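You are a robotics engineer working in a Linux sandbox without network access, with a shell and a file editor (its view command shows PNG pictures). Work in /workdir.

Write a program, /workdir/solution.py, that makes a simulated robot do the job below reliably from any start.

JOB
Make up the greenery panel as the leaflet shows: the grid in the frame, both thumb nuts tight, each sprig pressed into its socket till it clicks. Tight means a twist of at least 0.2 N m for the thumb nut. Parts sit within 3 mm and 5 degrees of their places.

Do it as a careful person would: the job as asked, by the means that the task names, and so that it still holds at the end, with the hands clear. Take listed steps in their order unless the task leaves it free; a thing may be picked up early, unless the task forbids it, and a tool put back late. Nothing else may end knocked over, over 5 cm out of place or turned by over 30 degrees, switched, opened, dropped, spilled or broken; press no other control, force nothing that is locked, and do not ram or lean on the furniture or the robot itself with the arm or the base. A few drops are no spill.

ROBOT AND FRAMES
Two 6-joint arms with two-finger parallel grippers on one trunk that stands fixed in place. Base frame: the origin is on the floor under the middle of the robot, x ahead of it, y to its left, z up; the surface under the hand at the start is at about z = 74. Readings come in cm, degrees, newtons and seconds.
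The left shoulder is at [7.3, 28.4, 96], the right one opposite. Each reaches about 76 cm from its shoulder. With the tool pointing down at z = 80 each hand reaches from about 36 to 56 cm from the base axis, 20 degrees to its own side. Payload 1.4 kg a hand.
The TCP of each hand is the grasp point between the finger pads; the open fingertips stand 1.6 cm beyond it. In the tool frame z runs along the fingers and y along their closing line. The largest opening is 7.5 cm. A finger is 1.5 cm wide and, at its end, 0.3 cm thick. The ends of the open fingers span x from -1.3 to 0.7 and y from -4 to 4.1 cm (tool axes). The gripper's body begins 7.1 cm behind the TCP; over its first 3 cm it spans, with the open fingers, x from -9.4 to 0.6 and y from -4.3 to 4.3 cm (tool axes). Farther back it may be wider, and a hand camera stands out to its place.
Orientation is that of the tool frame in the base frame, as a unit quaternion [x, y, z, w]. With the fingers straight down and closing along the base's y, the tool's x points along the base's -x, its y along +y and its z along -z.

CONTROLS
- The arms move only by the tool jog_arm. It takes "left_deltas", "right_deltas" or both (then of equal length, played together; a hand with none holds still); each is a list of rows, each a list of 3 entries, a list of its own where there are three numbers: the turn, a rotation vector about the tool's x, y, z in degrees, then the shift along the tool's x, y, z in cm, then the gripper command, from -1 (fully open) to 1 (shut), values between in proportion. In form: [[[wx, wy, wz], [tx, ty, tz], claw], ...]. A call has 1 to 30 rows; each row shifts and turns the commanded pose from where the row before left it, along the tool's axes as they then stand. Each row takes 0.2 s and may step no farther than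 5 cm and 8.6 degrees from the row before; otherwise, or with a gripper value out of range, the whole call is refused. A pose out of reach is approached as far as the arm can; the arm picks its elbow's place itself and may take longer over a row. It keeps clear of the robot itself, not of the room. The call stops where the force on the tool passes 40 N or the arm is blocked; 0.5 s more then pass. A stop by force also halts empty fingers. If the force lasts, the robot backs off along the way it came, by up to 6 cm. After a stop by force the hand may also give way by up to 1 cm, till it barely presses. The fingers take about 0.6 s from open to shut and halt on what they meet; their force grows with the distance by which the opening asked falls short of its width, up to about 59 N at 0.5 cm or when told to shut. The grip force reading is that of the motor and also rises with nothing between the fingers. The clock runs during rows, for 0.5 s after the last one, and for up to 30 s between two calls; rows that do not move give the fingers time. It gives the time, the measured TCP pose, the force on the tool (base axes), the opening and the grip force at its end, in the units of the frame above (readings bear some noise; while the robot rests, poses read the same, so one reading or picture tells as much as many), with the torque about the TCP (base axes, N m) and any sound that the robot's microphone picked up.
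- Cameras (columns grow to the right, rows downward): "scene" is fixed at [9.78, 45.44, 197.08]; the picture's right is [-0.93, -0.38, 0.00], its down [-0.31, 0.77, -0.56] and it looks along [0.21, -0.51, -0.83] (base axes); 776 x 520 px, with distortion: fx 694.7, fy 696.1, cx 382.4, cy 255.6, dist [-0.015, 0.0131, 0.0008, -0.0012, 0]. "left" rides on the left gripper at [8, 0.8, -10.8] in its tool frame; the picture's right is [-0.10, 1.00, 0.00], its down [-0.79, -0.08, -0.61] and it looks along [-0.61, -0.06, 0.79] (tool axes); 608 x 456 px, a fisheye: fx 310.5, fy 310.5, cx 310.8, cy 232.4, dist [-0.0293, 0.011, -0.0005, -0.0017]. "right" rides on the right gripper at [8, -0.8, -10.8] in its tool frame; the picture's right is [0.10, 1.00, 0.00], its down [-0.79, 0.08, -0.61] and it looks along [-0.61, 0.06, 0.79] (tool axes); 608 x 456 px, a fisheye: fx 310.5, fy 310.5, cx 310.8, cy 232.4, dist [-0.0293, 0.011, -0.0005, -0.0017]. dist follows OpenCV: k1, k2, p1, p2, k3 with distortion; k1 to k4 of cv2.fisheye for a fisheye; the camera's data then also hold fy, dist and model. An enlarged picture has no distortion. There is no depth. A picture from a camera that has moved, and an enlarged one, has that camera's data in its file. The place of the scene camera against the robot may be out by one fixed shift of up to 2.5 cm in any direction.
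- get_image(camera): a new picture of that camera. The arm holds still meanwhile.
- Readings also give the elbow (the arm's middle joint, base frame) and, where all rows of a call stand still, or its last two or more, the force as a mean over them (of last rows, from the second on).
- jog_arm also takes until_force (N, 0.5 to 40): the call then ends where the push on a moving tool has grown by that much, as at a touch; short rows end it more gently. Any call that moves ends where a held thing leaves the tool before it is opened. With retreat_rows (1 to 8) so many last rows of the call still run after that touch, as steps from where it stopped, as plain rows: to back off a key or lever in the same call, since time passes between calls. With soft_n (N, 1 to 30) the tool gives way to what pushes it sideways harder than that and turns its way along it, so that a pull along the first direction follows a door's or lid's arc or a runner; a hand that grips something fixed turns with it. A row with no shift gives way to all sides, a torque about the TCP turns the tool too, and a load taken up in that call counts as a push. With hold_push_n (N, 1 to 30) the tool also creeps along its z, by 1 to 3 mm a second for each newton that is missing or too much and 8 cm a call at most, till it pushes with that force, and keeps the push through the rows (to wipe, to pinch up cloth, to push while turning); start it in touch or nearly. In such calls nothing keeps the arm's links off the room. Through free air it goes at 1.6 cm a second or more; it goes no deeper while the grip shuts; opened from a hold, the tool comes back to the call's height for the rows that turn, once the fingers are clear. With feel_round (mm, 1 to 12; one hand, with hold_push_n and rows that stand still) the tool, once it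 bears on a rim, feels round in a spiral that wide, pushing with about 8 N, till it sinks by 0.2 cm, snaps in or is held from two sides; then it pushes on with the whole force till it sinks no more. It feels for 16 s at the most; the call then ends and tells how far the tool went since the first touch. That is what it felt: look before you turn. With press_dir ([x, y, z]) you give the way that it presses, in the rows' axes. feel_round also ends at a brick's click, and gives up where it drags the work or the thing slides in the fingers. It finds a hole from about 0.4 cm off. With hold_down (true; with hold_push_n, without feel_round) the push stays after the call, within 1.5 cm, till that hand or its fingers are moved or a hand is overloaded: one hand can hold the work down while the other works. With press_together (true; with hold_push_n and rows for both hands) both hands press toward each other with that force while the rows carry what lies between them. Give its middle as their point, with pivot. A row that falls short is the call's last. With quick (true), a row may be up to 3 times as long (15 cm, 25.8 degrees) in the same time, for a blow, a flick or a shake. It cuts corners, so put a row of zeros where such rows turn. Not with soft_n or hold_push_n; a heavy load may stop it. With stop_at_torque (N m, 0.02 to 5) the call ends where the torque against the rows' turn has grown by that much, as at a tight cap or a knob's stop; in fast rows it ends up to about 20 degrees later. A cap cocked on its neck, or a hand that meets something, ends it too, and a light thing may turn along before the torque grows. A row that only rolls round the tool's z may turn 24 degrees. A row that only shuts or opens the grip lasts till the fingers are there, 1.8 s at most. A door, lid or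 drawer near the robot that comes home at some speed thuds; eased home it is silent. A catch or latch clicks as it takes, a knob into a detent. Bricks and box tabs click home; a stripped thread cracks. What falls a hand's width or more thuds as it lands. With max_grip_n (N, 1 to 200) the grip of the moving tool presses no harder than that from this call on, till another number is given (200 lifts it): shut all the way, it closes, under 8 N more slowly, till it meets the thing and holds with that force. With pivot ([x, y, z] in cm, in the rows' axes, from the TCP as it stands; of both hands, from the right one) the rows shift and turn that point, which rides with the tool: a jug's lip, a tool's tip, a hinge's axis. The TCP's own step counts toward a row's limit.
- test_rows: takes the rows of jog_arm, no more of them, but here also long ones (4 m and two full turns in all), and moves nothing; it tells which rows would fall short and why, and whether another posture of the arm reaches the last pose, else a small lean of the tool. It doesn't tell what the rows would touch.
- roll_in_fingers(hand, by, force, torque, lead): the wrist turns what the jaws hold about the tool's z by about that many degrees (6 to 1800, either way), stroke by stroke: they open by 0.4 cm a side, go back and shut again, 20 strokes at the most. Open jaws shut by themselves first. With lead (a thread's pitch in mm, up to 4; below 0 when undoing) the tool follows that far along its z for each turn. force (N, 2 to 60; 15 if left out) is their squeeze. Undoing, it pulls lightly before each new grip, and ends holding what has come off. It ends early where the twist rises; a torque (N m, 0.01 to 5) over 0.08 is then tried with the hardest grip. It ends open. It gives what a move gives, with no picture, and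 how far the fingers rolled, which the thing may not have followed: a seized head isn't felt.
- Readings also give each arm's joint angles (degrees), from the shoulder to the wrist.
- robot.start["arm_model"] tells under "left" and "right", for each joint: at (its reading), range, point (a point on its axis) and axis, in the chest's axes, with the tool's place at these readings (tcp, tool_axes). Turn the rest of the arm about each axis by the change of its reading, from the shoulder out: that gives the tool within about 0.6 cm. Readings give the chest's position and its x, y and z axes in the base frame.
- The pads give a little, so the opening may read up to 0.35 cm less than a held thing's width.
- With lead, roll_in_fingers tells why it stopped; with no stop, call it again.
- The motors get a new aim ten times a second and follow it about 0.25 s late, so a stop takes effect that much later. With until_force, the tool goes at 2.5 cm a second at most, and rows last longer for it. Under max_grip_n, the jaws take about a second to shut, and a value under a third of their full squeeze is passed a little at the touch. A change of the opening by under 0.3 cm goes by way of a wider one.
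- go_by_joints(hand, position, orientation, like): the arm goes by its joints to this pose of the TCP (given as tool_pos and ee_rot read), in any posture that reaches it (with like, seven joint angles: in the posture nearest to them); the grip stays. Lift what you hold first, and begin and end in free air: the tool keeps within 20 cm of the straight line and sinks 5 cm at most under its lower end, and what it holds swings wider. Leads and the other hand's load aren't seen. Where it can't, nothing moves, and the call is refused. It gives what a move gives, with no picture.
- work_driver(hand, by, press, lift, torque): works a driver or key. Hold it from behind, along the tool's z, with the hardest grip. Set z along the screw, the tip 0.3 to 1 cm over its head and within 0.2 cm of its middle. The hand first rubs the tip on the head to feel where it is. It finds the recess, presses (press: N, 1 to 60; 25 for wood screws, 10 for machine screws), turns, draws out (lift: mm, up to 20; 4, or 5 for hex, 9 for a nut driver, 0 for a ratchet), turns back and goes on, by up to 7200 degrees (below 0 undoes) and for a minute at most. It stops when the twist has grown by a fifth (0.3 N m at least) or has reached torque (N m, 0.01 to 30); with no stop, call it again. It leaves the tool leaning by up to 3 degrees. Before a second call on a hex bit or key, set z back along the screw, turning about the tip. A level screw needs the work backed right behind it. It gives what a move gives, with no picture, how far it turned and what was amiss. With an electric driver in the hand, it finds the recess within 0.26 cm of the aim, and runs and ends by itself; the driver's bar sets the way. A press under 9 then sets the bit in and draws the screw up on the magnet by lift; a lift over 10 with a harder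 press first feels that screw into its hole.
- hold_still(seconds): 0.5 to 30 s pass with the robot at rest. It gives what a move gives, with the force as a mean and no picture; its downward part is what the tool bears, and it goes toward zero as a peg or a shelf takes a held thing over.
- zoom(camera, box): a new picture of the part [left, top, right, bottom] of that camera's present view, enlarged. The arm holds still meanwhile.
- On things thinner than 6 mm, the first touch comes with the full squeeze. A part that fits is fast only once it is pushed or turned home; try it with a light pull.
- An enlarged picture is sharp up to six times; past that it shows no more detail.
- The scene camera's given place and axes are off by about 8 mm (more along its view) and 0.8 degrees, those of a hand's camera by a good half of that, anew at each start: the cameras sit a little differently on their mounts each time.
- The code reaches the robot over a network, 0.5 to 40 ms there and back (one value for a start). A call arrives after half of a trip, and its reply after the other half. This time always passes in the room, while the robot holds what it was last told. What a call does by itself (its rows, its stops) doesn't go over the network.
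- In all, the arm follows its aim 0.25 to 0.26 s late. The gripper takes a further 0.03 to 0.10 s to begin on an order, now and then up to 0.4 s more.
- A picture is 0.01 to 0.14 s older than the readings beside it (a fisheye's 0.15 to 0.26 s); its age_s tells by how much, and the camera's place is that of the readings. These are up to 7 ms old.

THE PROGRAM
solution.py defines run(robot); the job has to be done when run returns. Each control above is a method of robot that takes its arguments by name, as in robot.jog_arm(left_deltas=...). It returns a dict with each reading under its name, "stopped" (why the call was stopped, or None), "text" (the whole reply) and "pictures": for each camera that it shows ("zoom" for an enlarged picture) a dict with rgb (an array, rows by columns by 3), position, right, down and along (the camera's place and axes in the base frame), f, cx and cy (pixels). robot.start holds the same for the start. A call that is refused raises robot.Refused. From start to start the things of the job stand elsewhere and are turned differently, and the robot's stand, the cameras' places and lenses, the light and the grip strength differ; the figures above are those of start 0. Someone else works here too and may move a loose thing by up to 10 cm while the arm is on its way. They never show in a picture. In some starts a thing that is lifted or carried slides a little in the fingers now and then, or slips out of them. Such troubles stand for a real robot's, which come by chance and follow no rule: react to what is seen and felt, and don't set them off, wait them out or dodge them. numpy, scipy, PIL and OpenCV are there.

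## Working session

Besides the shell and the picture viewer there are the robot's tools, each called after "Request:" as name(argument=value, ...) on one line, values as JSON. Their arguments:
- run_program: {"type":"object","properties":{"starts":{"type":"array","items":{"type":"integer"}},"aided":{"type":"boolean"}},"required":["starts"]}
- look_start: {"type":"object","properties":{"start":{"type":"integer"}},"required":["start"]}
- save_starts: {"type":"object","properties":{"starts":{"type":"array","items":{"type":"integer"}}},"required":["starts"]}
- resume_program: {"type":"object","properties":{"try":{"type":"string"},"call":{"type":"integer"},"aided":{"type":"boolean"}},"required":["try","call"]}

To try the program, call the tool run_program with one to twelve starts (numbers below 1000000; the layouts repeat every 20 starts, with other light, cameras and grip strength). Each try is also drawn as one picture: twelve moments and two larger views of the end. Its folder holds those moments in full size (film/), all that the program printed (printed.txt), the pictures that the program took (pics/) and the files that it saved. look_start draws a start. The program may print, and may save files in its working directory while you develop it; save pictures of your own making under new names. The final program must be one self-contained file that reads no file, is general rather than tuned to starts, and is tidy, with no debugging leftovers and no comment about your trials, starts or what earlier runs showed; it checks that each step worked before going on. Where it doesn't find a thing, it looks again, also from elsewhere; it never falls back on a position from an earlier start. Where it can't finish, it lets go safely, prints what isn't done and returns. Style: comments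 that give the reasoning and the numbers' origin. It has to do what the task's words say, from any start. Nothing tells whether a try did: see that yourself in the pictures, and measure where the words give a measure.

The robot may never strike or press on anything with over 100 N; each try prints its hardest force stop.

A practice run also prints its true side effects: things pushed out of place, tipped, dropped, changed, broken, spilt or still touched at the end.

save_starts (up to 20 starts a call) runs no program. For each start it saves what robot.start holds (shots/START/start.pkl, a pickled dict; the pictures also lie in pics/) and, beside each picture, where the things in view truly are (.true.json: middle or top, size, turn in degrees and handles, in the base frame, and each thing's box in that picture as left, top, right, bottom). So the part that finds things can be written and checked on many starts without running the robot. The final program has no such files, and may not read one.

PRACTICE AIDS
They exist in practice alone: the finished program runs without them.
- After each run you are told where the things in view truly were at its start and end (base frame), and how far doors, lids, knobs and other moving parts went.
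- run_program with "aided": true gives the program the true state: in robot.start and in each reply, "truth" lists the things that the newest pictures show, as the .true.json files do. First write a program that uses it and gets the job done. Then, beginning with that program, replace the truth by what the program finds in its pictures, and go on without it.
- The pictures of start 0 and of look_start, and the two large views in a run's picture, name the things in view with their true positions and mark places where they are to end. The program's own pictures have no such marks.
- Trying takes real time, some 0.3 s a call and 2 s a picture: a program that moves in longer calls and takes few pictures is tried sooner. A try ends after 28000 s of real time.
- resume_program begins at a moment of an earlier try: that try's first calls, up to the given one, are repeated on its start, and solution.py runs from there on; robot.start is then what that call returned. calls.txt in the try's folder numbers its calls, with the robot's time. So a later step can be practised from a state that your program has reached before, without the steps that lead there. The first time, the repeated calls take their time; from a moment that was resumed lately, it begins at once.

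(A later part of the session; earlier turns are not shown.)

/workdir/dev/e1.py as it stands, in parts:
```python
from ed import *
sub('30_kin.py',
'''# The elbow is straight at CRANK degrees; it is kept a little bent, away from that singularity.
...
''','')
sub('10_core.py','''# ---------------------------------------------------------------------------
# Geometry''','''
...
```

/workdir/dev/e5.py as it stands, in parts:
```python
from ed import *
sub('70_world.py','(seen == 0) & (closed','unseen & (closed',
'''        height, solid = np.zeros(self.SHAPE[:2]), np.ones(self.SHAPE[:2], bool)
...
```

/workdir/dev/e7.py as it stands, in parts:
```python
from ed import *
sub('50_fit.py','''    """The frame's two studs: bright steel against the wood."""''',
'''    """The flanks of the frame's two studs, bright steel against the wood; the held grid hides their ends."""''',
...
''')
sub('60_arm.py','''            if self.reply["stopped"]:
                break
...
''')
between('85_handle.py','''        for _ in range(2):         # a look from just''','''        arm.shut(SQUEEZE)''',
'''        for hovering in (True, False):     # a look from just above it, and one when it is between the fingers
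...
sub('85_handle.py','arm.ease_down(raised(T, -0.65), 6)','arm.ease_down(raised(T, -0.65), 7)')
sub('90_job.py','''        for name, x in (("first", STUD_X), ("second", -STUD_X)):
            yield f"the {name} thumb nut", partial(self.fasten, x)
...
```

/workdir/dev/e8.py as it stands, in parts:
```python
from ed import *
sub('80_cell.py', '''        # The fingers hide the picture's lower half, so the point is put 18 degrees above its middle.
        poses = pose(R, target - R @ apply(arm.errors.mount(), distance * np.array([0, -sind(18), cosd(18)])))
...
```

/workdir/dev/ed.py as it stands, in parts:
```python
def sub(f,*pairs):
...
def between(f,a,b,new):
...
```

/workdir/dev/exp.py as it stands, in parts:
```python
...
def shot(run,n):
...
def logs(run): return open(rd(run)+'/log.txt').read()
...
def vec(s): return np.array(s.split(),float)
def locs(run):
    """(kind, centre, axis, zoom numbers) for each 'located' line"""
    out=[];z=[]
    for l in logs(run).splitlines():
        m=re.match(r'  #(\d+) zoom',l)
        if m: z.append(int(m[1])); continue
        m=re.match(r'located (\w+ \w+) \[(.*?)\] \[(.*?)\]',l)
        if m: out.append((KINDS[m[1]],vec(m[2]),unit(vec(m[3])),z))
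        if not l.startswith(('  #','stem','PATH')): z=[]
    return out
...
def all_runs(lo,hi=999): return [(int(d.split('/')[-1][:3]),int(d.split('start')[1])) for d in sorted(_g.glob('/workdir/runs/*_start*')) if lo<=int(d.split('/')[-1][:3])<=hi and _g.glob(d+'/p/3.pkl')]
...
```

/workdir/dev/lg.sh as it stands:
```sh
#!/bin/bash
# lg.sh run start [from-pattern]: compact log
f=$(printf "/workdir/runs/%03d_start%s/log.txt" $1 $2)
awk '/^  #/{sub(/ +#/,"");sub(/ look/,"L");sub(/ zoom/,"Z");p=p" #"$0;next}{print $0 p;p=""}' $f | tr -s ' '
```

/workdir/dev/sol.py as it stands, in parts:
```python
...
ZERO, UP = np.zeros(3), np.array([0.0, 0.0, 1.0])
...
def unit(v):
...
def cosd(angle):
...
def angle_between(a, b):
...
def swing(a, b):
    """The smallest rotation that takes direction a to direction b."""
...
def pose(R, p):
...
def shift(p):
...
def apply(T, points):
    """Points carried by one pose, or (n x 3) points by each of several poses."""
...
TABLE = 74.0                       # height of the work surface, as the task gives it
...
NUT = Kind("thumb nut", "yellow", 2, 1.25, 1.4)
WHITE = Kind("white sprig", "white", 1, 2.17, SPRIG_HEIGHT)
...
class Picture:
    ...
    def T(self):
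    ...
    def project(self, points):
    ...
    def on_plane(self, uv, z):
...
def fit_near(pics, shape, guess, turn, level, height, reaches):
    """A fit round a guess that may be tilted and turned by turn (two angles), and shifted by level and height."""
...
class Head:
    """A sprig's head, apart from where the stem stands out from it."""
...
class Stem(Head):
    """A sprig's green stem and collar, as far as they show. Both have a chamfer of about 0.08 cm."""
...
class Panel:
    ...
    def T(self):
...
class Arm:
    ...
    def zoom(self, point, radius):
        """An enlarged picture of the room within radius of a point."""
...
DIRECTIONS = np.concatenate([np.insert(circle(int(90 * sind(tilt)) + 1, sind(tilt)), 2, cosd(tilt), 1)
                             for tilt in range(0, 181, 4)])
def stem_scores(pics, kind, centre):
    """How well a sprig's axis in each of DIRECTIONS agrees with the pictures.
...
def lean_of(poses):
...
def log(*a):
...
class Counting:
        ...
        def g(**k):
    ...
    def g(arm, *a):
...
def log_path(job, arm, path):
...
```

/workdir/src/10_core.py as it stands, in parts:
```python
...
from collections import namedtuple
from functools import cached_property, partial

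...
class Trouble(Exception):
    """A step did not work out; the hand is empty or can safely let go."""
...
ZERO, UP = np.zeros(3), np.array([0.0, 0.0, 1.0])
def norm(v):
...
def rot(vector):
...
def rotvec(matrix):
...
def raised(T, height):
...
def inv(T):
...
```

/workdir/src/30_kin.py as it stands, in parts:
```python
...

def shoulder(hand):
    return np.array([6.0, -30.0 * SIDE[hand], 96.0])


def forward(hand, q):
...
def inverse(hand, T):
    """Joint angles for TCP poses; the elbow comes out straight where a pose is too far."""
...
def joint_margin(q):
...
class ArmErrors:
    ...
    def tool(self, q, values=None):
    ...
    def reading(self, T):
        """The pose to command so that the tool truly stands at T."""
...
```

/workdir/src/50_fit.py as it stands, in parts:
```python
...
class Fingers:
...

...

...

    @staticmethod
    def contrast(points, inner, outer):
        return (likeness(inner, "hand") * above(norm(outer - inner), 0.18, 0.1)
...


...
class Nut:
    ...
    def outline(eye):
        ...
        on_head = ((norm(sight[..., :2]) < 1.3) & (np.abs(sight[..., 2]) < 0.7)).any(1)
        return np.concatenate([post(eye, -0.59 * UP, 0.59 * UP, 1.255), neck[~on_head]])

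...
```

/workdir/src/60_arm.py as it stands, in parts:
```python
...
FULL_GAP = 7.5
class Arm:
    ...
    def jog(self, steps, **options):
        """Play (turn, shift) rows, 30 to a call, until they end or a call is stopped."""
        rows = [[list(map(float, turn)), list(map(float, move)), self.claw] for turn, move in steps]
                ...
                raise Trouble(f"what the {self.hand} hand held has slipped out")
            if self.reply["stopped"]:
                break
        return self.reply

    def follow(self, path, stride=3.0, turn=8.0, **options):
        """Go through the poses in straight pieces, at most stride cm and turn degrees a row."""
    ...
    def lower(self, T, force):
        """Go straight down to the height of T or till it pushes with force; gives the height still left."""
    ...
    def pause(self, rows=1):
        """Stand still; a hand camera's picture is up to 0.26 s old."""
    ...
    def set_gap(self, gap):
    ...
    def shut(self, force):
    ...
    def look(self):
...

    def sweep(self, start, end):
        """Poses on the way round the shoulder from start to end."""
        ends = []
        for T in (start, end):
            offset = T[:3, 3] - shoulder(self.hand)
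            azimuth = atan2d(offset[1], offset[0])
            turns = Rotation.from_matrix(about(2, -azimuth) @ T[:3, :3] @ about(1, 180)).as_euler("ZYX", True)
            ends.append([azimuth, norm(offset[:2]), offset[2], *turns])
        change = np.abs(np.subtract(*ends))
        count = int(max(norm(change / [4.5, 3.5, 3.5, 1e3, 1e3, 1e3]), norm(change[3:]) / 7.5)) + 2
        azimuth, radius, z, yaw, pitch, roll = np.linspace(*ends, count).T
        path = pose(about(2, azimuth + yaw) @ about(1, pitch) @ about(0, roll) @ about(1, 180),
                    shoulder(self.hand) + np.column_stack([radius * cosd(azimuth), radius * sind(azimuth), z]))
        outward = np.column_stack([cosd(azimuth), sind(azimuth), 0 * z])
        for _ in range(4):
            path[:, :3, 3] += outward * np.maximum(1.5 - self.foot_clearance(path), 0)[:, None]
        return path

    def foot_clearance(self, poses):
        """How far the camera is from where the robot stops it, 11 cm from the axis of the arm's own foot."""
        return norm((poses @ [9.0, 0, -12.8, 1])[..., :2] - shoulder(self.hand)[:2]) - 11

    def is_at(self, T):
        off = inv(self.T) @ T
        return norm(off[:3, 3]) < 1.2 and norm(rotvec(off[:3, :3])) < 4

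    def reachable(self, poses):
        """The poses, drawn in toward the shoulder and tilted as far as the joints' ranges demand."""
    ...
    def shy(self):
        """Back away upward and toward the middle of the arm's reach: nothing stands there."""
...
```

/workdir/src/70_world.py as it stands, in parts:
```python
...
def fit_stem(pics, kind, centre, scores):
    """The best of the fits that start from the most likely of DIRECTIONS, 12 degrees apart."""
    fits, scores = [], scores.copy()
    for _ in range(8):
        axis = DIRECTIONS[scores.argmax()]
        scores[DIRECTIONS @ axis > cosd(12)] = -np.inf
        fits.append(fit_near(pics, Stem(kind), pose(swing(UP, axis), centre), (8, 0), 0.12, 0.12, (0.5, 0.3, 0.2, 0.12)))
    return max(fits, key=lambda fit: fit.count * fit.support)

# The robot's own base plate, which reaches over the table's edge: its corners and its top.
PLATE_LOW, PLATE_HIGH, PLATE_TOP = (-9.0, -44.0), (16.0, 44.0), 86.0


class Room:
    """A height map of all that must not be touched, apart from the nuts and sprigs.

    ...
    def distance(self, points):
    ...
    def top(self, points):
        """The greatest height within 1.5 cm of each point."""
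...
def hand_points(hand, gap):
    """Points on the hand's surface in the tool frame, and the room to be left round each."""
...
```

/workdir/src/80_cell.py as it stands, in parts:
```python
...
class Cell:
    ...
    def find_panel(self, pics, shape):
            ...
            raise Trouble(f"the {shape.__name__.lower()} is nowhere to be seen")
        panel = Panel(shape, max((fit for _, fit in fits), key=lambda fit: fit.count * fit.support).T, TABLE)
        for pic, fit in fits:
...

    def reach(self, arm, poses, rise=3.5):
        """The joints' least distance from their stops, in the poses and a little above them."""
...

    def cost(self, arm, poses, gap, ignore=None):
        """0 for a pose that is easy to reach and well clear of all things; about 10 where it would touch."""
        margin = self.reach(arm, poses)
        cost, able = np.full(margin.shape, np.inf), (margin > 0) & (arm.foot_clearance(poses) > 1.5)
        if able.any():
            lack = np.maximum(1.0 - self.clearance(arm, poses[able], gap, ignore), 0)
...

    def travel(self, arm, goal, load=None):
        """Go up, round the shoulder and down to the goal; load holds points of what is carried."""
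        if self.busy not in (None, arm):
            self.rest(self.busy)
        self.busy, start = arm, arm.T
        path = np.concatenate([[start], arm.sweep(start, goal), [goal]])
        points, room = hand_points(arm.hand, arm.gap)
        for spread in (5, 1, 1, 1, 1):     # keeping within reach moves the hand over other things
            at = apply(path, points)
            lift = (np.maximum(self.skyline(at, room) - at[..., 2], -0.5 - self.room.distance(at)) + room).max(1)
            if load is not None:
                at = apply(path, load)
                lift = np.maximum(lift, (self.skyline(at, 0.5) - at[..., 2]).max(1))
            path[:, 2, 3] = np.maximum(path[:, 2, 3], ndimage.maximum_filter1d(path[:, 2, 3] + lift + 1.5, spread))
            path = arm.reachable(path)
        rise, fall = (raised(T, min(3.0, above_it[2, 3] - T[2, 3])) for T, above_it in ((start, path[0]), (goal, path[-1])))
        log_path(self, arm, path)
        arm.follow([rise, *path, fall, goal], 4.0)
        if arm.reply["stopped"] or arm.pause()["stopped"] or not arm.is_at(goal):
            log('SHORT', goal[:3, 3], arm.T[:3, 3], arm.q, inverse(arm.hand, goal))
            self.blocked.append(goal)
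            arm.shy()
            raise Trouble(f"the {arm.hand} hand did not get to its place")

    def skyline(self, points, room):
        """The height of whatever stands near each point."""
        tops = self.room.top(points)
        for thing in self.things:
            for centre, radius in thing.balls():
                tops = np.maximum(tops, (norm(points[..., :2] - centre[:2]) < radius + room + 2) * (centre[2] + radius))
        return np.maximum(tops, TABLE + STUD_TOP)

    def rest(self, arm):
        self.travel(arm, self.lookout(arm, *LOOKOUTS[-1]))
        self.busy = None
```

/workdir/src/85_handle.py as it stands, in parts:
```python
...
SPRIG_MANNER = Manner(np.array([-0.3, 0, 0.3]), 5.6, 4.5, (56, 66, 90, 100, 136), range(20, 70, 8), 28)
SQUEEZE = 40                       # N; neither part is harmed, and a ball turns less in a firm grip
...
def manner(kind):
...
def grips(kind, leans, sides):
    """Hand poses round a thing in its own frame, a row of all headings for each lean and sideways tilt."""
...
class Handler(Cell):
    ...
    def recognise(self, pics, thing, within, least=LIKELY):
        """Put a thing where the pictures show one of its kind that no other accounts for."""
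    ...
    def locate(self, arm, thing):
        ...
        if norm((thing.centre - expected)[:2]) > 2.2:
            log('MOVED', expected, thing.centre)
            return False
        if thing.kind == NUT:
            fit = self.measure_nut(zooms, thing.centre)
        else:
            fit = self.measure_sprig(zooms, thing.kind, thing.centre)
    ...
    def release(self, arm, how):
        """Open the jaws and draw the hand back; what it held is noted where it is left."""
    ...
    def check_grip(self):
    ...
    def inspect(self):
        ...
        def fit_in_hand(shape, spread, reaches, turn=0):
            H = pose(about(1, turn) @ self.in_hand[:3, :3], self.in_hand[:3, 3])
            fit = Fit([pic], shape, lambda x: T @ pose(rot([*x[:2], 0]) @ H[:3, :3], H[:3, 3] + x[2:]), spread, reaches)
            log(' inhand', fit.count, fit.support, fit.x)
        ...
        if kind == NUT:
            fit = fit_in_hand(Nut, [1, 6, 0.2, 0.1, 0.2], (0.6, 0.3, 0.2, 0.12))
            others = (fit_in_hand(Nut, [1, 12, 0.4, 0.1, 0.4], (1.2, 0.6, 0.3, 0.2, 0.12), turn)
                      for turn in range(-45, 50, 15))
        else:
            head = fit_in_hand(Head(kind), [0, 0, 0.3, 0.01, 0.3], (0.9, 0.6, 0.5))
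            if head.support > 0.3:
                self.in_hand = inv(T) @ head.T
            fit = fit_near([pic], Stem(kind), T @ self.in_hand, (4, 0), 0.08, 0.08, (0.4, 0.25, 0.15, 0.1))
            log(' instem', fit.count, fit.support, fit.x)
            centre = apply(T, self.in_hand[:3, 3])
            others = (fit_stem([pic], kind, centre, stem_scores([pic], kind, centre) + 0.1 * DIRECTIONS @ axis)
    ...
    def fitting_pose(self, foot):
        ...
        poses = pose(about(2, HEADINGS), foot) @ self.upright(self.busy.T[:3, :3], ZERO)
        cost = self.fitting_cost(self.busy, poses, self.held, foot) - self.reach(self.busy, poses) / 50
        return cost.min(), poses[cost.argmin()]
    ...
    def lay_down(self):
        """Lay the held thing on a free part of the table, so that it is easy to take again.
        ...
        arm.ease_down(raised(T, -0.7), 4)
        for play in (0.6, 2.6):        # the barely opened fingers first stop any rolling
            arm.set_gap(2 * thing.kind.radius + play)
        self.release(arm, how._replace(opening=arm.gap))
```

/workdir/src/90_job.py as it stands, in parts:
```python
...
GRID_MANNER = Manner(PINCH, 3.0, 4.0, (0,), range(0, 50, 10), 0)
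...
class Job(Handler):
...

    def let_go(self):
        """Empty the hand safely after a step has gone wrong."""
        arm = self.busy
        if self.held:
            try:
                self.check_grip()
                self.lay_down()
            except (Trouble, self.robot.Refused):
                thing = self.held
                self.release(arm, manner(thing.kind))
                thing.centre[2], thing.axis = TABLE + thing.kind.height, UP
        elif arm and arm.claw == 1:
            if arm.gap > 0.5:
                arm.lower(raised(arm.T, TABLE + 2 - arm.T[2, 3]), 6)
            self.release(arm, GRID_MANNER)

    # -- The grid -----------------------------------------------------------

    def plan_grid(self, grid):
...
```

```bash
cd /workdir/dev && cat > t5.py <<'E'
from exp import *
sol.log=lambda *a:None
for run in all_runs(19):
    L=logs(run).splitlines(); z=None; first=None
    for i,l in enumerate(L):
        k=re.match(r'  #(\d+) zoom',l)
        if k: z=int(k[1])
        if l.startswith('=='): nut='nut' in l; tot=np.zeros(3); n=0
        if l.startswith(' RIM') and nut:
            a,b=[vec(s) for s in re.findall(r'\[(.*?)\]',l)][:2] if l.count('[')>1 else (0,0); tot=tot+b-a; n+=1
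        if l.startswith(' sunk') and nut:
            v=re.findall(r'\[(.*?)\]',l); off,F=vec(v[0]),vec(v[1].replace(',',' '))
            if off[2]>-0.24: continue
            p=shot(run,z); T=p.arm.T; h=unit((T[:3,3]-p.T[:3,3])*[1,1,0]); s=np.cross(UP,h)
            print(run,p.arm.hand,int(lean_of(T)),n,'corr %.2f off %.2f F %.1f | side off %.2f F %.1f'%(-tot@h,off@h,F@h,off@s,F@s),'z',off[2],p.H[:3,3])
E
python3 t5.py
```

```text
(19, 21) right 12 0 corr 0.00 off -0.01 F 1.1 | side off -0.03 F 0.7 z -0.44 [ 0.05 -0.    0.72]
(19, 22) right 10 0 corr 0.00 off -0.06 F -4.3 | side off 0.04 F -0.5 z -0.38 [ 0.05 -0.01  0.88]
(19, 24) right 12 0 corr 0.00 off -0.02 F 1.1 | side off 0.03 F -0.4 z -0.48 [-0.04  0.01  0.78]
(19, 25) right 12 0 corr 0.00 off -0.06 F -3.1 | side off -0.07 F -2.4 z -0.48 [0.03 0.   0.73]
(24, 39) left 12 1 corr -0.09 off -0.04 F -4.1 | side off 0.06 F -1.2 z -0.52 [0.08 0.01 0.82]
(24, 39) right 37 1 corr -0.07 off -0.04 F -0.5 | side off -0.01 F 0.5 z -0.33 [0.14 0.01 0.73]
(24, 48) right 13 1 corr -0.11 off -0.02 F 1.8 | side off 0.00 F -0.6 z -0.44 [-0.06  0.    0.76]
(24, 48) right 13 0 corr 0.00 off -0.04 F -2.8 | side off -0.05 F -1.6 z -0.52 [0.04 0.01 0.63]
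(28, 34) left 12 0 corr 0.00 off -0.07 F -3.1 | side off -0.07 F -2.0 z -0.45 [ 0.06 -0.    0.83]
(28, 34) right 11 0 corr 0.00 off -0.09 F -4.0 | side off 0.06 F 1.4 z -0.47 [-0.04  0.01  0.76]
(28, 36) left 12 1 corr -0.10 off -0.00 F 1.5 | side off -0.03 F 1.5 z -0.42 [0.03 0.01 0.68]
(28, 36) right 12 0 corr 0.00 off -0.06 F 2.9 | side off 0.04 F -0.2 z -0.45 [0.05 0.01 0.76]
(28, 39) left 12 3 corr -0.22 off 0.06 F -1.6 | side off -0.00 F -0.2 z -0.43 [-0.08 -0.01  0.88]
(28, 39) right 24 0 corr 0.00 off -0.01 F 1.3 | side off -0.05 F -0.1 z -0.43 [ 0.2 -0.   0.9]
(29, 40) right 11 0 corr 0.00 off -0.06 F 0.2 | side off 0.03 F -1.0 z -0.38 [0.06 0.02 0.66]
(29, 40) right 11 0 corr 0.00 off 0.02 F 0.5 | side off -0.06 F 0.5 z -0.43 [-0.04  0.02  0.81]
(29, 41) right 13 0 corr 0.00 off -0.09 F -2.8 | side off -0.05 F 1.6 z -0.43 [0.03 0.01 0.84]
(29, 41) right 25 0 corr 0.00 off -0.02 F -2.2 | side off 0.01 F -1.0 z -0.46 [-0.03  0.01  0.52]
(29, 42) right 13 3 corr -0.22 off -0.03 F -2.4 | side off 0.01 F 0.6 z -0.52 [0.03 0.03 0.94]
(29, 42) right 12 1 corr -0.13 off 0.03 F 1.8 | side off 0.04 F -0.9 z -0.41 [0.04 0.02 0.8 ]
(29, 43) right 11 0 corr 0.00 off -0.06 F -5.0 | side off 0.03 F 1.8 z -0.47 [0.01 0.01 0.89]
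(29, 43) right 11 0 corr 0.00 off -0.09 F -3.0 | side off -0.05 F 0.1 z -0.51 [-0.04  0.01  0.74]
(29, 44) left 11 0 corr 0.00 off -0.08 F -5.0 | side off -0.01 F -0.2 z -0.38 [0.   0.02 0.89]
(29, 44) right 12 0 corr 0.00 off -0.03 F -2.3 | side off 0.05 F 1.3 z -0.44 [0.04 0.   0.77]
(29, 59) left 10 0 corr 0.00 off -0.04 F 0.3 | side off 0.04 F 3.2 z -0.38 [0.13 0.02 0.84]
(29, 59) right 25 1 corr -0.15 off 0.05 F 1.8 | side off 0.02 F 0.6 z -0.44 [-0.03 -0.01  0.62]
```

```bash
cd /workdir/dev && cat > t6.py <<'E'
from exp import *
sol.log=lambda *a:None
out=[]
for run in all_runs(20):
    for kind,c,ax,z in locs(run):
        if kind==NUT or ax[2]>0.98 or len(z)<4: continue
        zs=[shot(run,n) for n in z[-4:]]
        head=fit_near(zs,Head(kind),shift(c),(0,0),1,1,(1.2,.8,.6)); centre=head.T[:3,3]
        S=stem_scores(zs,kind,centre)+0.05*DIRECTIONS[:,2]; S0=S.copy()
        S[centre[2]-kind.height*DIRECTIONS[:,2]<TABLE-.8]=-np.inf
        a0=DIRECTIONS[S.argmax()]
        centre=fit_near(zs,Head(kind),pose(swing(UP,a0),centre),(0,0),1,1,(.8,.6)).T[:3,3]
        F=[]
        for _ in range(8):
            axis=DIRECTIONS[S.argmax()]; S[DIRECTIONS@axis>cosd(12)]=-np.inf
            f=fit_near(zs,Stem(kind),pose(swing(UP,axis),centre),(8,0),.12,.12,(.5,.3,.2,.12))
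            F.append((f.count,f.support,f.T[:3,2],S0[DIRECTIONS@f.T[:3,2]>cosd(7)].max(),apply(f.T,Stem.TIP)[2]))
        F.sort(key=lambda f:-f[0]*f[1]); G=[]
        for f in F:
            if all(angle_between(f[2],g[2])>7 for g in G): G.append(f)
        print(run,z[-1],kind.name[:3],' || '.join('%d %.2f %s S%.2f tip%.1f'%g for g in G[:2]),flush=True)
E
python3 t6.py | sed -E 's/ +/ /g'
```

```text
(23, 20) 120 yel 141 0.70 [-0.14 0.61 -0.78] S1.51 tip79.0 || 40 0.22 [-0.08 0.98 -0.17] S-0.91 tip76.6
(23, 20) 143 yel 105 0.62 [-0.01 0.02 -1. ] S1.24 tip79.5 || 0 0.00 [0.32 0.67 0.67] S-0.46 tip73.2
(23, 20) 191 yel 123 0.70 [ 0.28 -0.62 -0.73] S1.92 tip78.7 || 45 0.27 [ 0.41 -0.86 -0.3 ] S-0.71 tip77.1
(23, 20) 246 yel 118 0.68 [ 0.75 -0.67 -0. ] S1.32 tip76.1 || 54 0.36 [ 0.71 -0.63 0.31] S-0.16 tip74.9
(23, 20) 291 pur 51 0.43 [-0.06 0.71 0.7 ] S0.12 tip74.2 || 9 0.50 [-0.15 -0.36 0.92] S0.08 tip73.4
(23, 23) 119 pur 110 0.69 [-0.57 0.82 -0.02] S1.18 tip76.3 || 34 0.33 [-0.43 0.84 0.34] S-0.05 tip74.8
(23, 23) 170 pur 94 0.56 [0.48 0.67 0.57] S1.22 tip74.1 || 45 0.32 [0.5 0.51 0.7 ] S0.56 tip73.6
(23, 28) 113 whi 132 0.65 [ 0.71 -0.11 -0.7 ] S1.55 tip78.5 || 9 0.14 [ 0.61 -0.34 0.72] S-0.18 tip73.0
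(23, 28) 169 whi 164 0.88 [ 0.69 -0.1 -0.72] S1.53 tip78.5 || 54 0.28 [ 0.69 0.46 -0.57] S-0.39 tip77.9
(23, 28) 214 whi 133 0.69 [ 0.27 -0.65 -0.71] S1.00 tip78.5 || 58 0.32 [ 0.18 -0.87 -0.46] S-0.15 tip77.5
(23, 28) 261 whi 28 0.28 [-0.33 -0.93 -0.15] S0.29 tip76.8 || 33 0.23 [-0.47 -0.79 -0.4 ] S-0.12 tip77.8
(23, 29) 121 yel 36 0.64 [0.39 0.07 0.92] S0.36 tip74.0 || 21 0.50 [0.26 0.14 0.96] S0.32 tip73.8
(24, 48) 366 whi 143 0.71 [ 0.69 -0.08 -0.71] S1.46 tip78.6 || 9 0.17 [-0.38 -0.73 0.57] S-0.47 tip73.7
(24, 48) 434 whi 141 0.79 [ 0.7 -0.1 -0.71] S1.57 tip78.6 || 41 0.22 [ 0.82 0.55 -0.15] S-0.56 tip76.5
(24, 48) 476 whi 54 0.55 [0.51 0.71 0.48] S0.93 tip74.4 || 39 0.44 [0.44 0.67 0.61] S0.93 tip73.9
(24, 48) 605 yel 71 0.58 [-0.51 0.53 0.68] S0.99 tip73.7 || 71 0.54 [-0.6 0.6 0.53] S1.21 tip74.3
(28, 34) 560 pur 115 0.78 [0.67 0.49 0.56] S0.82 tip74.2 || 42 0.36 [0.46 0.4 0.79] S-0.02 tip73.3
(28, 34) 600 pur 45 0.80 [ 0.2 -0.81 0.55] S0.63 tip74.2 || 5 0.29 [-0.04 -0.61 0.79] S0.13 tip73.3
(28, 36) 357 whi 87 0.51 [-0.09 0.68 -0.73] S1.18 tip78.7 || 49 0.34 [-0.1 0.98 -0.19] S-0.11 tip76.7
(28, 36) 406 whi 123 0.71 [-0.78 0.62 0.03] S1.70 tip76.1 || 48 0.42 [-0.7 0.54 0.47] S0.12 tip74.4
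(29, 40) 374 yel 143 0.71 [-0.17 0.59 -0.79] S1.90 tip78.9 || 61 0.30 [-0.33 0.4 -0.86] S-0.28 tip79.2
(29, 40) 413 yel 99 0.48 [-0.33 0.61 -0.72] S1.21 tip78.8 || 60 0.29 [-0.3 0.76 -0.58] S1.21 tip78.2
(29, 40) 456 yel 107 0.69 [-0.85 0.52 -0.01] S1.30 tip76.1 || 37 0.33 [-0.82 -0.26 0.51] S-0.37 tip74.2
(29, 40) 648 pur 54 0.45 [-0.05 0.7 0.71] S0.12 tip74.2 || 10 0.42 [-0.45 -0.13 0.88] S0.20 tip73.5
(29, 41) 575 pur 84 0.69 [ 0.1 -0.62 0.78] S1.44 tip74.8 || 48 0.60 [ 0.16 -0.27 0.95] S0.55 tip74.0
(29, 41) 713 box 35 0.22 [-0.77 0.35 -0.54] S0.08 tip78.5 || 11 0.65 [-0.75 0.04 0.67] S0.19 tip73.8
(29, 41) 887 box 28 0.38 [ 0.3 -0.57 -0.76] S0.16 tip78.6 || 8 0.89 [-0.62 0.73 0.27] S0.11 tip74.6
(29, 41) 919 box 34 0.68 [ 0.34 -0.58 -0.74] S0.46 tip78.8 || 8 0.89 [-0.94 0.01 0.35] S0.10 tip74.5
(29, 41) 965 box 23 0.26 [ 0.36 -0.81 -0.46] S0.25 tip78.5 || 18 0.26 [ 0.67 -0.22 -0.71] S0.06 tip79.5
(29, 41) 1010 box 38 0.90 [ 0.42 -0.54 -0.73] S0.46 tip78.9 || 9 1.00 [-0.7 0.1 0.71] S0.13 tip73.4
(29, 41) 1056 box 71 0.76 [-0.35 0.61 -0.71] S0.55 tip78.7 || 15 0.38 [-0.38 -0.52 0.76] S-0.06 tip73.1
(29, 41) 1102 box 90 0.71 [-0.46 0.69 0.56] S1.05 tip74.2 || 24 0.23 [-0.23 0.54 0.81] S0.13 tip73.3
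(29, 42) 401 whi 87 0.47 [-0.01 -0. -1. ] S1.43 tip79.4 || 71 0.37 [-0.16 -0.25 -0.96] S0.52 tip79.0
(29, 42) 447 whi 110 0.57 [-0.55 0.43 -0.72] S1.65 tip78.6 || 61 0.30 [-0.66 0.56 -0.51] S0.34 tip78.0
(29, 42) 492 whi 60 0.50 [-0.63 0.57 0.54] S0.84 tip74.3 || 47 0.47 [-0.44 0.42 0.8 ] S0.55 tip73.4
(29, 43) 567 yel 69 0.66 [-0.46 0.69 0.55] S1.00 tip74.1 || 41 0.51 [-0.55 0.46 0.7 ] S0.20 tip73.5
(29, 43) 612 pur 79 0.48 [-0.56 0.83 0.01] S0.99 tip76.2 || 14 0.23 [-0.43 0.41 0.81] S-0.26 tip73.1
(29, 43) 661 pur 62 0.59 [-0.64 -0.51 0.58] S1.07 tip74.1 || 15 0.31 [-0.31 -0.58 0.75] S-0.11 tip73.5
(29, 43) 756 pur 57 0.61 [-0.75 0.27 0.61] S0.88 tip74.1 || 40 0.82 [-0.48 -0.08 0.87] S0.55 tip73.0
(29, 43) 818 pur 112 0.79 [ 0.76 -0.39 0.53] S1.30 tip74.2 || 8 0.11 [-0.58 -0.62 0.54] S-0.47 tip74.1
(29, 59) 602 yel 130 0.75 [ 0.01 0.01 -1. ] S1.44 tip79.6 || 48 0.27 [-0.3 0.16 -0.94] S-0.44 tip79.3
(29, 59) 650 yel 142 0.72 [-0.69 -0.07 -0.72] S1.64 tip78.7 || 11 0.15 [-0.62 -0.34 0.71] S0.14 tip73.0
(29, 59) 670 yel 117 0.60 [-0.7 -0.09 -0.71] S1.36 tip78.6 || 43 0.22 [-0.53 -0.12 -0.84] S0.24 tip78.9
(29, 59) 725 yel 88 0.87 [-0.82 0.1 0.56] S0.81 tip74.2 || 39 0.30 [-0.76 0.59 0.25] S-0.40 tip75.4
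(29, 59) 1023 box 103 0.85 [ 0.83 -0.06 0.56] S1.35 tip74.1 || 10 0.24 [-0.12 0.63 0.77] S-0.08 tip73.2
(29, 59) 1179 box 84 0.79 [-0.78 -0.35 0.52] S0.82 tip74.4 || 41 0.46 [-0.61 -0.49 0.63] S0.28 tip73.9
(29, 59) 1223 box 73 0.57 [-0.23 -0.81 0.54] S1.31 tip74.0 || 16 0.33 [-0.51 0.63 0.58] S-0.28 tip73.9
```

```bash
cd /workdir/dev && cat > e9.py <<'E'
from ed import *
sub('70_world.py', '''# The robot's own base plate, which reaches over the table's edge: its corners and its top.
PLATE_LOW, PLATE_HIGH, PLATE_TOP = (-9.0, -44.0), (16.0, 44.0), 86.0


''', '',
'''    fits, scores = [], scores.copy()
    for _ in range(8):
        axis = DIRECTIONS[scores.argmax()]
        scores[DIRECTIONS @ axis > cosd(12)] = -np.inf
''', '''    fits, untried = [], scores.copy()
    for _ in range(8):
        axis = DIRECTIONS[untried.argmax()]
        untried[DIRECTIONS @ axis > cosd(12)] = -np.inf
''',
'''key=lambda fit: fit.count * fit.support)''', '''key=lambda fit: fit.count * fit.support + 30 * scores[DIRECTIONS @ fit.T[:3, 2] > cosd(7)].max())''')
sub('30_kin.py', '''118.0])


def shoulder''', '''118.0])
# The robot's own base plate, which reaches over the table's edge: its corners and its top.
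PLATE_LOW, PLATE_HIGH, PLATE_TOP = (-9.0, -44.0), (16.0, 44.0), 86.0


def shoulder''')
sub('50_fit.py', '-0.59 * UP, 0.59 * UP, 1.255', '-0.595 * UP, 0.595 * UP, 1.267')
between('60_arm.py', '    def sweep(self', '    def is_at(', '''    def sweep(self, start, end):
        """Poses from start to end, about a row apart, with all joints turning and the height changing evenly."""
        ends, count = inverse(self.hand, self.errors.reading(np.array([start, end]))), 20
        for _ in range(2):
            path = self.errors.tool(np.linspace(*ends, count))
            path[:, 2, 3] = np.linspace(start[2, 3], end[2, 3], count)
            steps = inv(path[:-1]) @ path[1:]
            count = int(count * max(*norm(steps[:, :3, 3]) / 3.8, *norm(rotvec(steps[:, :3, :3])) / 8)) + 2
        outward = unit((path[:, :3, 3] - shoulder(self.hand)) * [1, 1, 0])
        for _ in range(4):
            path[:, :3, 3] += outward * np.maximum(1.5 - self.body_clearance(self.errors.reading(path)), 0)[:, None]
        return path

    def body_clearance(self, readings):
        """How far the camera is from where the robot stops it: 11 cm from the arm's foot and 2 cm from the plate."""
        camera = (readings @ [9.0, 0, -12.8, 1])[..., :3]
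        off_plate = camera - np.clip(camera, [*PLATE_LOW, 0], [*PLATE_HIGH, PLATE_TOP])
        return np.minimum(norm((camera - shoulder(self.hand))[..., :2]) - 11, norm(off_plate) - 2)

    def margin(self, poses):
        """The joints' least distance from their stops, in the poses and a little above them; 0 or less if barred."""
        readings = self.errors.reading(poses)
        margin = np.minimum(*(joint_margin(inverse(self.hand, raised(readings, z))) for z in (0, 3.5)))
        return margin * (self.body_clearance(readings) > 1.5)

''')
sub('60_arm.py', '''            if self.reply["stopped"]:
                break
        return self.reply''', '''            if self.reply["stopped"] or "out of reach" in self.reply["text"]:
                break
        return self.reply''', 'until they end or a call is stopped.', 'until they end or a call is stopped or falls short.')
between('80_cell.py', '    def reach(self', '    def cost(', '')
sub('80_cell.py', '''        margin = self.reach(arm, poses)
        cost, able = np.full(margin.shape, np.inf), (margin > 0) & (arm.foot_clearance(poses) > 1.5)
''', '''        margin = arm.margin(poses)
        cost, able = np.full(margin.shape, np.inf), margin > 0
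''')
between('80_cell.py', '    def travel(self', '    def skyline(', '''    def travel(self, arm, goal, load=None):
        """Go to the goal, with the other arm out of the way; load holds points of what is carried."""
        if self.busy not in (None, arm):
            self.rest(self.busy)
        self.busy = arm
        for _ in range(2):         # an arm that only fell short may get there from a little farther in
            stopped = arm.follow(self.route(arm, goal, load), 4.0)["stopped"] or arm.pause()["stopped"]
            if not stopped and arm.is_at(goal):
                return
            log('SHORT', goal[:3, 3], arm.T[:3, 3], arm.q, inverse(arm.hand, goal))
            arm.shy()
            if stopped:
                break
        self.blocked.append(goal)
        raise Trouble(f"the {arm.hand} hand did not get to its place")

    def route(self, arm, goal, load):
        """Poses that lead up, 1.5 cm or more over all that stands on the way, and down to the goal."""
        start = arm.T
        path = np.concatenate([[start], arm.sweep(start, goal), [goal]])
        points, room = hand_points(arm.hand, arm.gap)
        for spread in (5, 1, 1, 1, 1):     # keeping within reach moves the hand over other things
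            at = apply(path, points)
            lift = (np.maximum(self.skyline(at, room) - at[..., 2], -0.5 - self.room.distance(at)) + room).max(1)
            if load is not None:
                at = apply(path, load)
                lift = np.maximum(lift, (self.skyline(at, 0.5) - at[..., 2]).max(1))
            path[:, 2, 3] = np.maximum(path[:, 2, 3], ndimage.maximum_filter1d(path[:, 2, 3] + lift + 1.5, spread))
            path = arm.reachable(path)
        rise, fall = (raised(T, min(3.0, above_it[2, 3] - T[2, 3])) for T, above_it in ((start, path[0]), (goal, path[-1])))
        log_path(self, arm, path)
        return [rise, *path, fall, goal]

''')
sub('85_handle.py', 'self.reach(self.busy, poses)', 'self.busy.margin(poses)',
'''            log('MOVED', expected, thing.centre)
            return False
''', '''            log('MOVED', expected, thing.centre)
            if thing.kind != NUT:
                self.halt(arm, thing)
            return False
''',
'''    @staticmethod
    def measure_nut(''', '''    def halt(self, arm, thing):
        """Watch a sprig that has moved. If it is rolling, stop it between the fingers: by itself it hardly slows."""
        G = grips(thing.kind, (10, 28, 46), [0]).reshape(-1, 4, 4)
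        speed = ZERO
        for _ in range(6):
            poses = shift(thing.centre + 4 * speed) @ G       # about 4 s pass till the fingers can close there
            cost = self.cost(arm, raised(poses, 6), FULL_GAP, thing) + norm(norm((G - arm.T)[:, :3, :3]))
            cost += np.minimum(self.cost(arm, poses, FULL_GAP, thing), 4)
            if cost.min() > 10:
                return
            self.travel(arm, raised(poses[cost.argmin()], 6))
            sightings = [self.spot(arm, thing), self.spot(arm, thing)]
            if None in sightings:
                return
            (before, then), (place, now) = sightings
            speed = (place - before) / (now - then)
            log('speed', speed, place)
            if norm(speed) < 0.12:
                return
            T = shift(place + 2 * speed) @ G[cost.argmin()]
            if norm((T - arm.T)[:2, 3]) < 4 and self.cost(arm, T[None], FULL_GAP, thing)[0] < 6:
                arm.follow([raised(T, 4), T])
                arm.shut(SQUEEZE)
                log('HALTED', arm.gap)
                thing.centre, speed = apply(arm.T, SPRIG_MANNER.hold), ZERO
                self.set_free(arm, thing.kind)

    def spot(self, arm, thing):
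        """Where a sprig is if it lies on the table, and the time; None if the camera does not show it."""
        arm.pause(3)
        pic = arm.look()
        if not self.recognise([pic], thing, 9):
            return None
        guess = shift(pic.on_plane(pic.project(thing.centre), TABLE + WHITE.radius))
        return fit_near([pic], Head(thing.kind), guess, (0, 0), 1, 0, (0.9, 0.6, 0.5)).T[:3, 3], arm.reply["time_s"]

    @staticmethod
    def measure_nut(''',
'''lambda x: T @ pose(rot([*x[:2], 0]) @ H[:3, :3], H[:3, 3] + x[2:])''', '''lambda x: T @ pose(rot(x[:3]) @ H[:3, :3], H[:3, 3] + x[3:])''',
'[1, 6, 0.2, 0.1, 0.2]', '[1, 6, 0, 0.2, 0.1, 0.2]', '[1, 12, 0.4, 0.1, 0.4]', '[1, 12, 0, 0.4, 0.1, 0.4]',
'[0, 0, 0.3, 0.01, 0.3]', '[0, 0, 0, 0.3, 0.01, 0.3]',
'''            fit = fit_near([pic], Stem(kind), T @ self.in_hand, (4, 0), 0.08, 0.08, (0.4, 0.25, 0.15, 0.1))
            log(' instem', fit.count, fit.support, fit.x)
''', '''            # The leaves leave the head's middle in doubt by 0.1 cm, which must not be taken for a tilt.
            fit = fit_in_hand(Stem(kind), [4, 2, 4, 0.12, 0.06, 0.12], (0.5, 0.4, 0.25, 0.15, 0.1))
''',
'''        for play in (0.6, 2.6):        # the barely opened fingers first stop any rolling
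            arm.set_gap(2 * thing.kind.radius + play)
        self.release(arm, how._replace(opening=arm.gap))
''', '''        self.set_free(arm, thing.kind)

    def set_free(self, arm, kind):
        """Let go of a thing on the table; the barely opened fingers first stop any rolling."""
        for play in (0.6, 2.6):
            arm.set_gap(2 * kind.radius + play)
        self.release(arm, manner(kind)._replace(opening=arm.gap))
''')
between('90_job.py', '    def let_go(self', '    # -- The grid', '''    def let_go(self):
        """Empty the hand safely after a step has gone wrong."""
        arm = self.busy
        for _ in range(2):
            with suppress(Trouble, self.robot.Refused):
                if self.held:
                    self.check_grip()
                    self.lay_down()
        if arm and arm.claw == 1:
            with suppress(Trouble):
                if arm.gap > 0.5:      # there is no better place for it than right below
                    arm.lower(raised(arm.T, TABLE + 2 - arm.T[2, 3]), 6)
            thing = self.held
            self.release(arm, manner(thing.kind) if thing else GRID_MANNER._replace(opening=max(arm.gap + 1.2, 3)))
            if thing:
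                thing.centre[2], thing.axis = TABLE + thing.kind.height, UP

''')
sub('10_core.py', 'from functools', 'from contextlib import suppress\nfrom functools')
E
python3 e9.py; cd ..; grep -n "checkpoint" runs/029_start41/log.txt | tail -5; dev/build.sh "RESUME='/workdir/runs/029_start41/cp3.pkl'; LIMIT=1; STEP_CALLS=400"
```

```text
331:checkpoint 4 call 612
354:checkpoint 3 call 649
438:checkpoint 2 call 767
461:checkpoint 1 call 804
661:checkpoint 0 call 1132
```

Request:
resume_program(try="029_start41", call=661)

```text
start 41: the program ran to its end; ended at 1216 s after 209 calls; force stops 0; side effects: none; picture: runs/031_start41/film.png
truly, at the start (base frame, cm): lattice grid middle [36.9, 7.1, 74.9], turned -143.0 degrees; thumb nut middle [21.0, -45.9, 75.0], turned 174.0 degrees; thumb nut middle [57.3, -31.0, 75.0], turned -90.0 degrees; boxwood sprig middle [34.5, -58.0, 76.7], turned -152.0 degrees; purple flower sprig middle [36.0, -43.3, 76.8], turned -135.0 degrees; yellow grass sprig middle [26.7, -44.7, 77.1], turned -90.0 degrees; boxwood sprig middle [58.2, -58.5, 76.7], turned 65.0 degrees; yellow grass sprig middle [42.9, -51.3, 77.1], turned -90.0 degrees; white flower sprig middle [25.8, -20.1, 76.7], turned 79.0 degrees; yellow grass sprig middle [64.7, -45.8, 76.7], turned -45.0 degrees; boxwood sprig middle [26.7, -51.3, 77.1], turned -90.0 degrees; yellow grass sprig middle [27.1, -28.3, 76.7], turned -141.0 degrees; purple flower sprig middle [49.4, -59.2, 76.7], turned 111.0 degrees; boxwood sprig middle [55.8, -42.7, 76.7], turned 60.0 degrees; sprig holder middle [40.2, -48.0, 74.8], turned -90.0 degrees; wall frame middle [44.2, -23.0, 75.3], turned -90.0 degrees
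truly, at the end (base frame, cm): lattice grid middle [44.1, -23.1, 75.8], turned 89.0 degrees; thumb nut middle [44.3, -11.9, 76.7], turned 161.0 degrees; thumb nut middle [44.1, -34.3, 76.7], turned -147.0 degrees; boxwood sprig middle [36.4, -2.7, 75.7], turned -141.0 degrees; purple flower sprig middle [38.2, -26.4, 78.3], turned -97.0 degrees; yellow grass sprig middle [50.0, -26.5, 78.3], turned 40.0 degrees; boxwood sprig middle [58.2, -58.5, 76.7], turned 65.0 degrees; yellow grass sprig middle [38.2, -19.6, 78.3], turned 0.0 degrees; white flower sprig middle [44.1, -23.1, 78.3], turned -2.0 degrees; yellow grass sprig middle [44.0, -29.9, 78.3], turned 44.0 degrees; boxwood sprig middle [49.9, -33.3, 78.3], turned 40.0 degrees; yellow grass sprig middle [44.2, -16.3, 78.3], turned -8.0 degrees; purple flower sprig middle [50.0, -19.7, 78.3], turned -159.0 degrees; boxwood sprig middle [50.1, -12.9, 78.3], turned 31.0 degrees; brown box right lid wing middle [27.5, 39.9, 74.1], turned to 0.0 degrees (shut 90.0, open 0.0); brown box right back ear middle [26.5, 51.0, 74.1], turned to 0.0 degrees (shut 90.0, open 0.0)
truly, parts that move: brown box lid flap turns from 90 (shut) to 0 (open) degrees: 0 at the start, 0 to 0 on the way, 0 at the end; brown box right lid wing turns from 90 (shut) to 0 (open) degrees: 0 at the start, 0 to 0 on the way, 0 at the end; brown box lid turns from 90 (shut) to 0 (open) degrees: 0 at the start, 0 to 0 on the way, 0 at the end; brown box back wall turns from 90 (shut) to 0 (open) degrees: -0 at the start, -0 to -0 on the way, -0 at the end; brown box right back ear turns from 90 (shut) to 0 (open) degrees: 0 at the start, 0 to 0 on the way, 0 at the end
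boxwood sprig 2: the boxwood sprig does not click
The panel is made up.
```

```bash
cd /workdir && dev/lg.sh 31 41 | cut -c1-170
```

```text
== boxwood sprig 2 977.0 977.0
MOVED [ 36. -57.5 77.85] [ 48. -55. 76.55] #653L #654Z #658L #659Z
speed [ 0.22 -0.17 0. ] [ 51.36 -58.03 76.17] #663L #665L
speed [ 0.2 -0.17 0. ] [ 52.74 -59.03 76.17] #669L #671L
HALTED 4.3
speed [-0.02 -0. 0. ] [ 53.32 -59.31 76.17] #680L #682L
plan 0.0 right [ 0.47 -0. 0.88]
stem -0.49 0.46 [-0.55 0.42 -0.72] #686L #687Z #690L #691Z
stem fit 73 0.76 [-0.55 0.43 -0.72] [-0.01 0. 0.01]
stem -1.09 0.95 [-0.55 0.42 -0.72] #694L #695Z #698L #699Z
stem fit 141 0.73 [-0.55 0.43 -0.72] [-0.03 0.05 -0.03]
located boxwood sprig [ 53.31 -59.29 75.96] [-0.55 0.43 -0.72] 0.73
plan 10.28 right [-0.98 -0. -0.21]
take 0.92 [-0.13 -0.18 0.02] #703Z
take 0.87 [-0.04 0.05 -0.02] #707Z
gap 4.09 [-0.22 -0.01 0.28]
 inhand 51 0.76 [ 0. 0. 0. 0.06 -0. 0.02] #710Z
 inhand 9 0.27 [ 0.18 -0.25 -0.93 -0.01 0.01 -0.02]
 OTHER 10 0.77 15.15
lay 12.99 [31.31 7.26 76.17] [-0.7 0.59 0.41]
MOVED [31.3 7.23 75.97] [33.3 1.73 76.55] #728L #729Z #732L #733Z
speed [-0.02 0.02 0. ] [33.04 1.79 76.17] #737L #739L
plan 0.05 right [ 0.47 -0. 0.88]
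stem 0.1 0.71 [-0.29 -0.78 0.56] #742L #743Z #746L #747Z
stem fit 51 0.91 [-0.31 -0.78 0.55] [-0.01 -0.04 0.02]
stem 0.1 1.21 [-0.29 -0.78 0.56] #750L #751Z #754L #755Z
stem fit 87 0.94 [-0.32 -0.77 0.55] [-0.02 -0.05 0.03]
located boxwood sprig [33.13 1.45 76.34] [-0.32 -0.77 0.55] 0.94
plan 6.0 right [ 0.24 -0.71 0.66]
take 0.87 [ 0.08 0.02 -0. ] #759Z
take 0.84 [ 0.04 -0.02 0.01] #762Z
gap 3.94 [-0.21 -0. 0.19]
 inhand 55 0.85 [ 0. 0. 0. -0.17 0. -0.17] #765Z
 inhand 25 0.89 [-1.2 0.25 1.53 -0.02 -0. -0.01]
 inhand 52 0.81 [0. 0. 0. 0.04 0. 0. ] #768Z
 inhand 27 0.96 [-0.45 -0.07 -0.06 -0.05 0. -0.03]
 socket 64 0.65 [ 0.03 -0.04 0. ]
 sunk [-0.11 0.09 -0. ] [-4.7, -2.7, 9.0]
 inhand 57 0.89 [0. 0. 0. 0.06 0. 0.01] #780Z
 inhand 28 1.0 [-0.17 0.01 0.15 -0.05 0. -0.03]
 socket 43 0.44 [-0.18 0.11 -0.01]
 RIM [0.08 0.12 0.02] [ 0.18 0.13 -0.05]
 sunk [ 0. 0.04 -0.65] [-0.6, -0.3, 1.9]
 press [-0.14 -0.08 -0.16] [-9.4, -7.4, 20.7] 
TROUBLE the boxwood sprig does not click
lay 11.37 [33.55 3.05 76.39] [-0.64 0.53 0.56]
== boxwood sprig 2 977.0 1167.9
stem -0.25 0.24 [-0.02 0.47 0.88] #825L #826Z #829L #830Z
located boxwood sprig [ 27.93 -50.84 78.3 ] [0. 0. 1.] 0.94
plan 0.0 right [ 0.47 -0. 0.88]
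take 0.95 [ 0.02 -0. 0.02] #834Z
take 0.86 [ 0.11 0.04 -0.04] #836Z
gap 4.11 [-0.33 0.06 0.31]
 inhand 50 0.78 [ 0. 0. 0. -0.03 0. -0.09] #839Z
 inhand 31 0.94 [-0.36 -0.75 0.18 -0.03 0.01 -0.01]
 inhand 55 0.83 [ 0. 0. 0. 0.05 0. -0.03] #842Z
 inhand 31 0.94 [-0.02 -0.38 0.02 -0.02 0. -0. ]
 socket 65 0.66 [-0.03 0.01 -0. ]
 sunk [-0.02 0.02 -0.7 ] [0.2, 0.3, 1.6]
 press [-0.06 -0.05 0.11] [-1.5, -0.8, 3.0] heard: snap
checkpoint 0 call 856
== drawing back 977.0 1211.9
```

```bash
cd /workdir && grep -nE "^(79[0-9]|8[0-2][0-9]) " runs/031_start41/calls.txt | tr '\n' ';'; echo; grep -E "^(111[89]|11[2-4][0-9]) " runs/029_start59/calls.txt | tr '\n' ';'; cat > solution.py <<'E'
import numpy as np, cv2
def run(robot):
    print(robot.start['text'][:900])
    h='right'
    a=robot.get_image(camera=h)['pictures'][h]['rgb']
    z=robot.zoom(camera=h,box=[200,90,420,310])['pictures']['zoom']['rgb']
    s=robot.get_image(camera='scene')['pictures']['scene']
    d=np.array(robot.start[h+'_tool_pos'])-s['position']; u=s['cx']+s['f']*(d@s['right'])/(d@s['along']); v=s['cy']+s['f']*(d@s['down'])/(d@s['along'])
    r=s['f']*20/(d@s['along'])
    b=robot.zoom(camera='scene',box=[max(u-r,0),max(v-r,0),min(u+r,776),min(v+r,520)])['pictures']['zoom']['rgb']
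    cv2.imwrite('dbg.png',np.hstack([cv2.resize(i,(int(i.shape[1]*600/i.shape[0]),600)) for i in (a,z,b)])[:,:,::-1])
E
cp solution.py dev/peek.py
```

```text
790:790 1129.9 s jog_arm;791:791 1130.6 s jog_arm;792:792 1130.7 s zoom;793:793 1131.4 s jog_arm;794:794 1132.2 s jog_arm;795:795 1132.9 s jog_arm;796:796 1133.6 s jog_arm;797:797 1134.4 s jog_arm;798:798 1135.1 s jog_arm;799:799 1135.8 s jog_arm;800:800 1136.5 s jog_arm;801:801 1137.3 s jog_arm;802:802 1138.0 s jog_arm;803:803 1138.7 s jog_arm;804:804 1139.5 s jog_arm;805:805 1140.2 s jog_arm;806:806 1140.9 s jog_arm;807:807 1141.7 s jog_arm;808:808 1142.4 s jog_arm;809:809 1143.1 s jog_arm;810:810 1143.8 s jog_arm;811:811 1144.6 s jog_arm;812:812 1145.3 s jog_arm;813:813 1146.0 s jog_arm;814:814 1146.8 s jog_arm;815:815 1147.5 s jog_arm;816:816 1148.2 s jog_arm;817:817 1148.9 s jog_arm;818:818 1149.7 s jog_arm;819:819 1150.4 s jog_arm;820:820 1151.1 s jog_arm;821:821 1152.8 s jog_arm;822:822 1158.9 s jog_arm;823:823 1159.6 s jog_arm;824:824 1160.4 s jog_arm;825:825 1161.1 s jog_arm;826:826 1161.8 s jog_arm;827:827 1162.5 s jog_arm;828:828 1163.3 s jog_arm;829:829 1164.0 s jog_arm;
1118 1600.5 s zoom;1119 1601.3 s jog_arm;1120 1602.0 s jog_arm;1121 1602.7 s jog_arm;1122 1603.5 s jog_arm;1123 1604.2 s jog_arm;1124 1604.9 s jog_arm;1125 1605.6 s jog_arm;1126 1606.3 s jog_arm;1127 1607.1 s jog_arm;1128 1607.8 s jog_arm;1129 1608.5 s jog_arm;1130 1609.2 s jog_arm;1131 1610.0 s jog_arm;1132 1610.7 s jog_arm;1133 1611.4 s jog_arm;1134 1612.1 s jog_arm;1135 1612.9 s jog_arm;1136 1613.6 s jog_arm;1137 1614.3 s jog_arm;1138 1615.0 s jog_arm;1139 1615.8 s jog_arm;1140 1616.5 s jog_arm;1141 1617.2 s jog_arm;1142 1617.9 s jog_arm;1143 1618.7 s jog_arm;1144 1619.4 s jog_arm;1145 1620.1 s jog_arm;1146 1620.8 s jog_arm;1147 1622.6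 s jog_arm;1148 1628.0 s jog_arm;1149 1629.2 s jog_arm;
```

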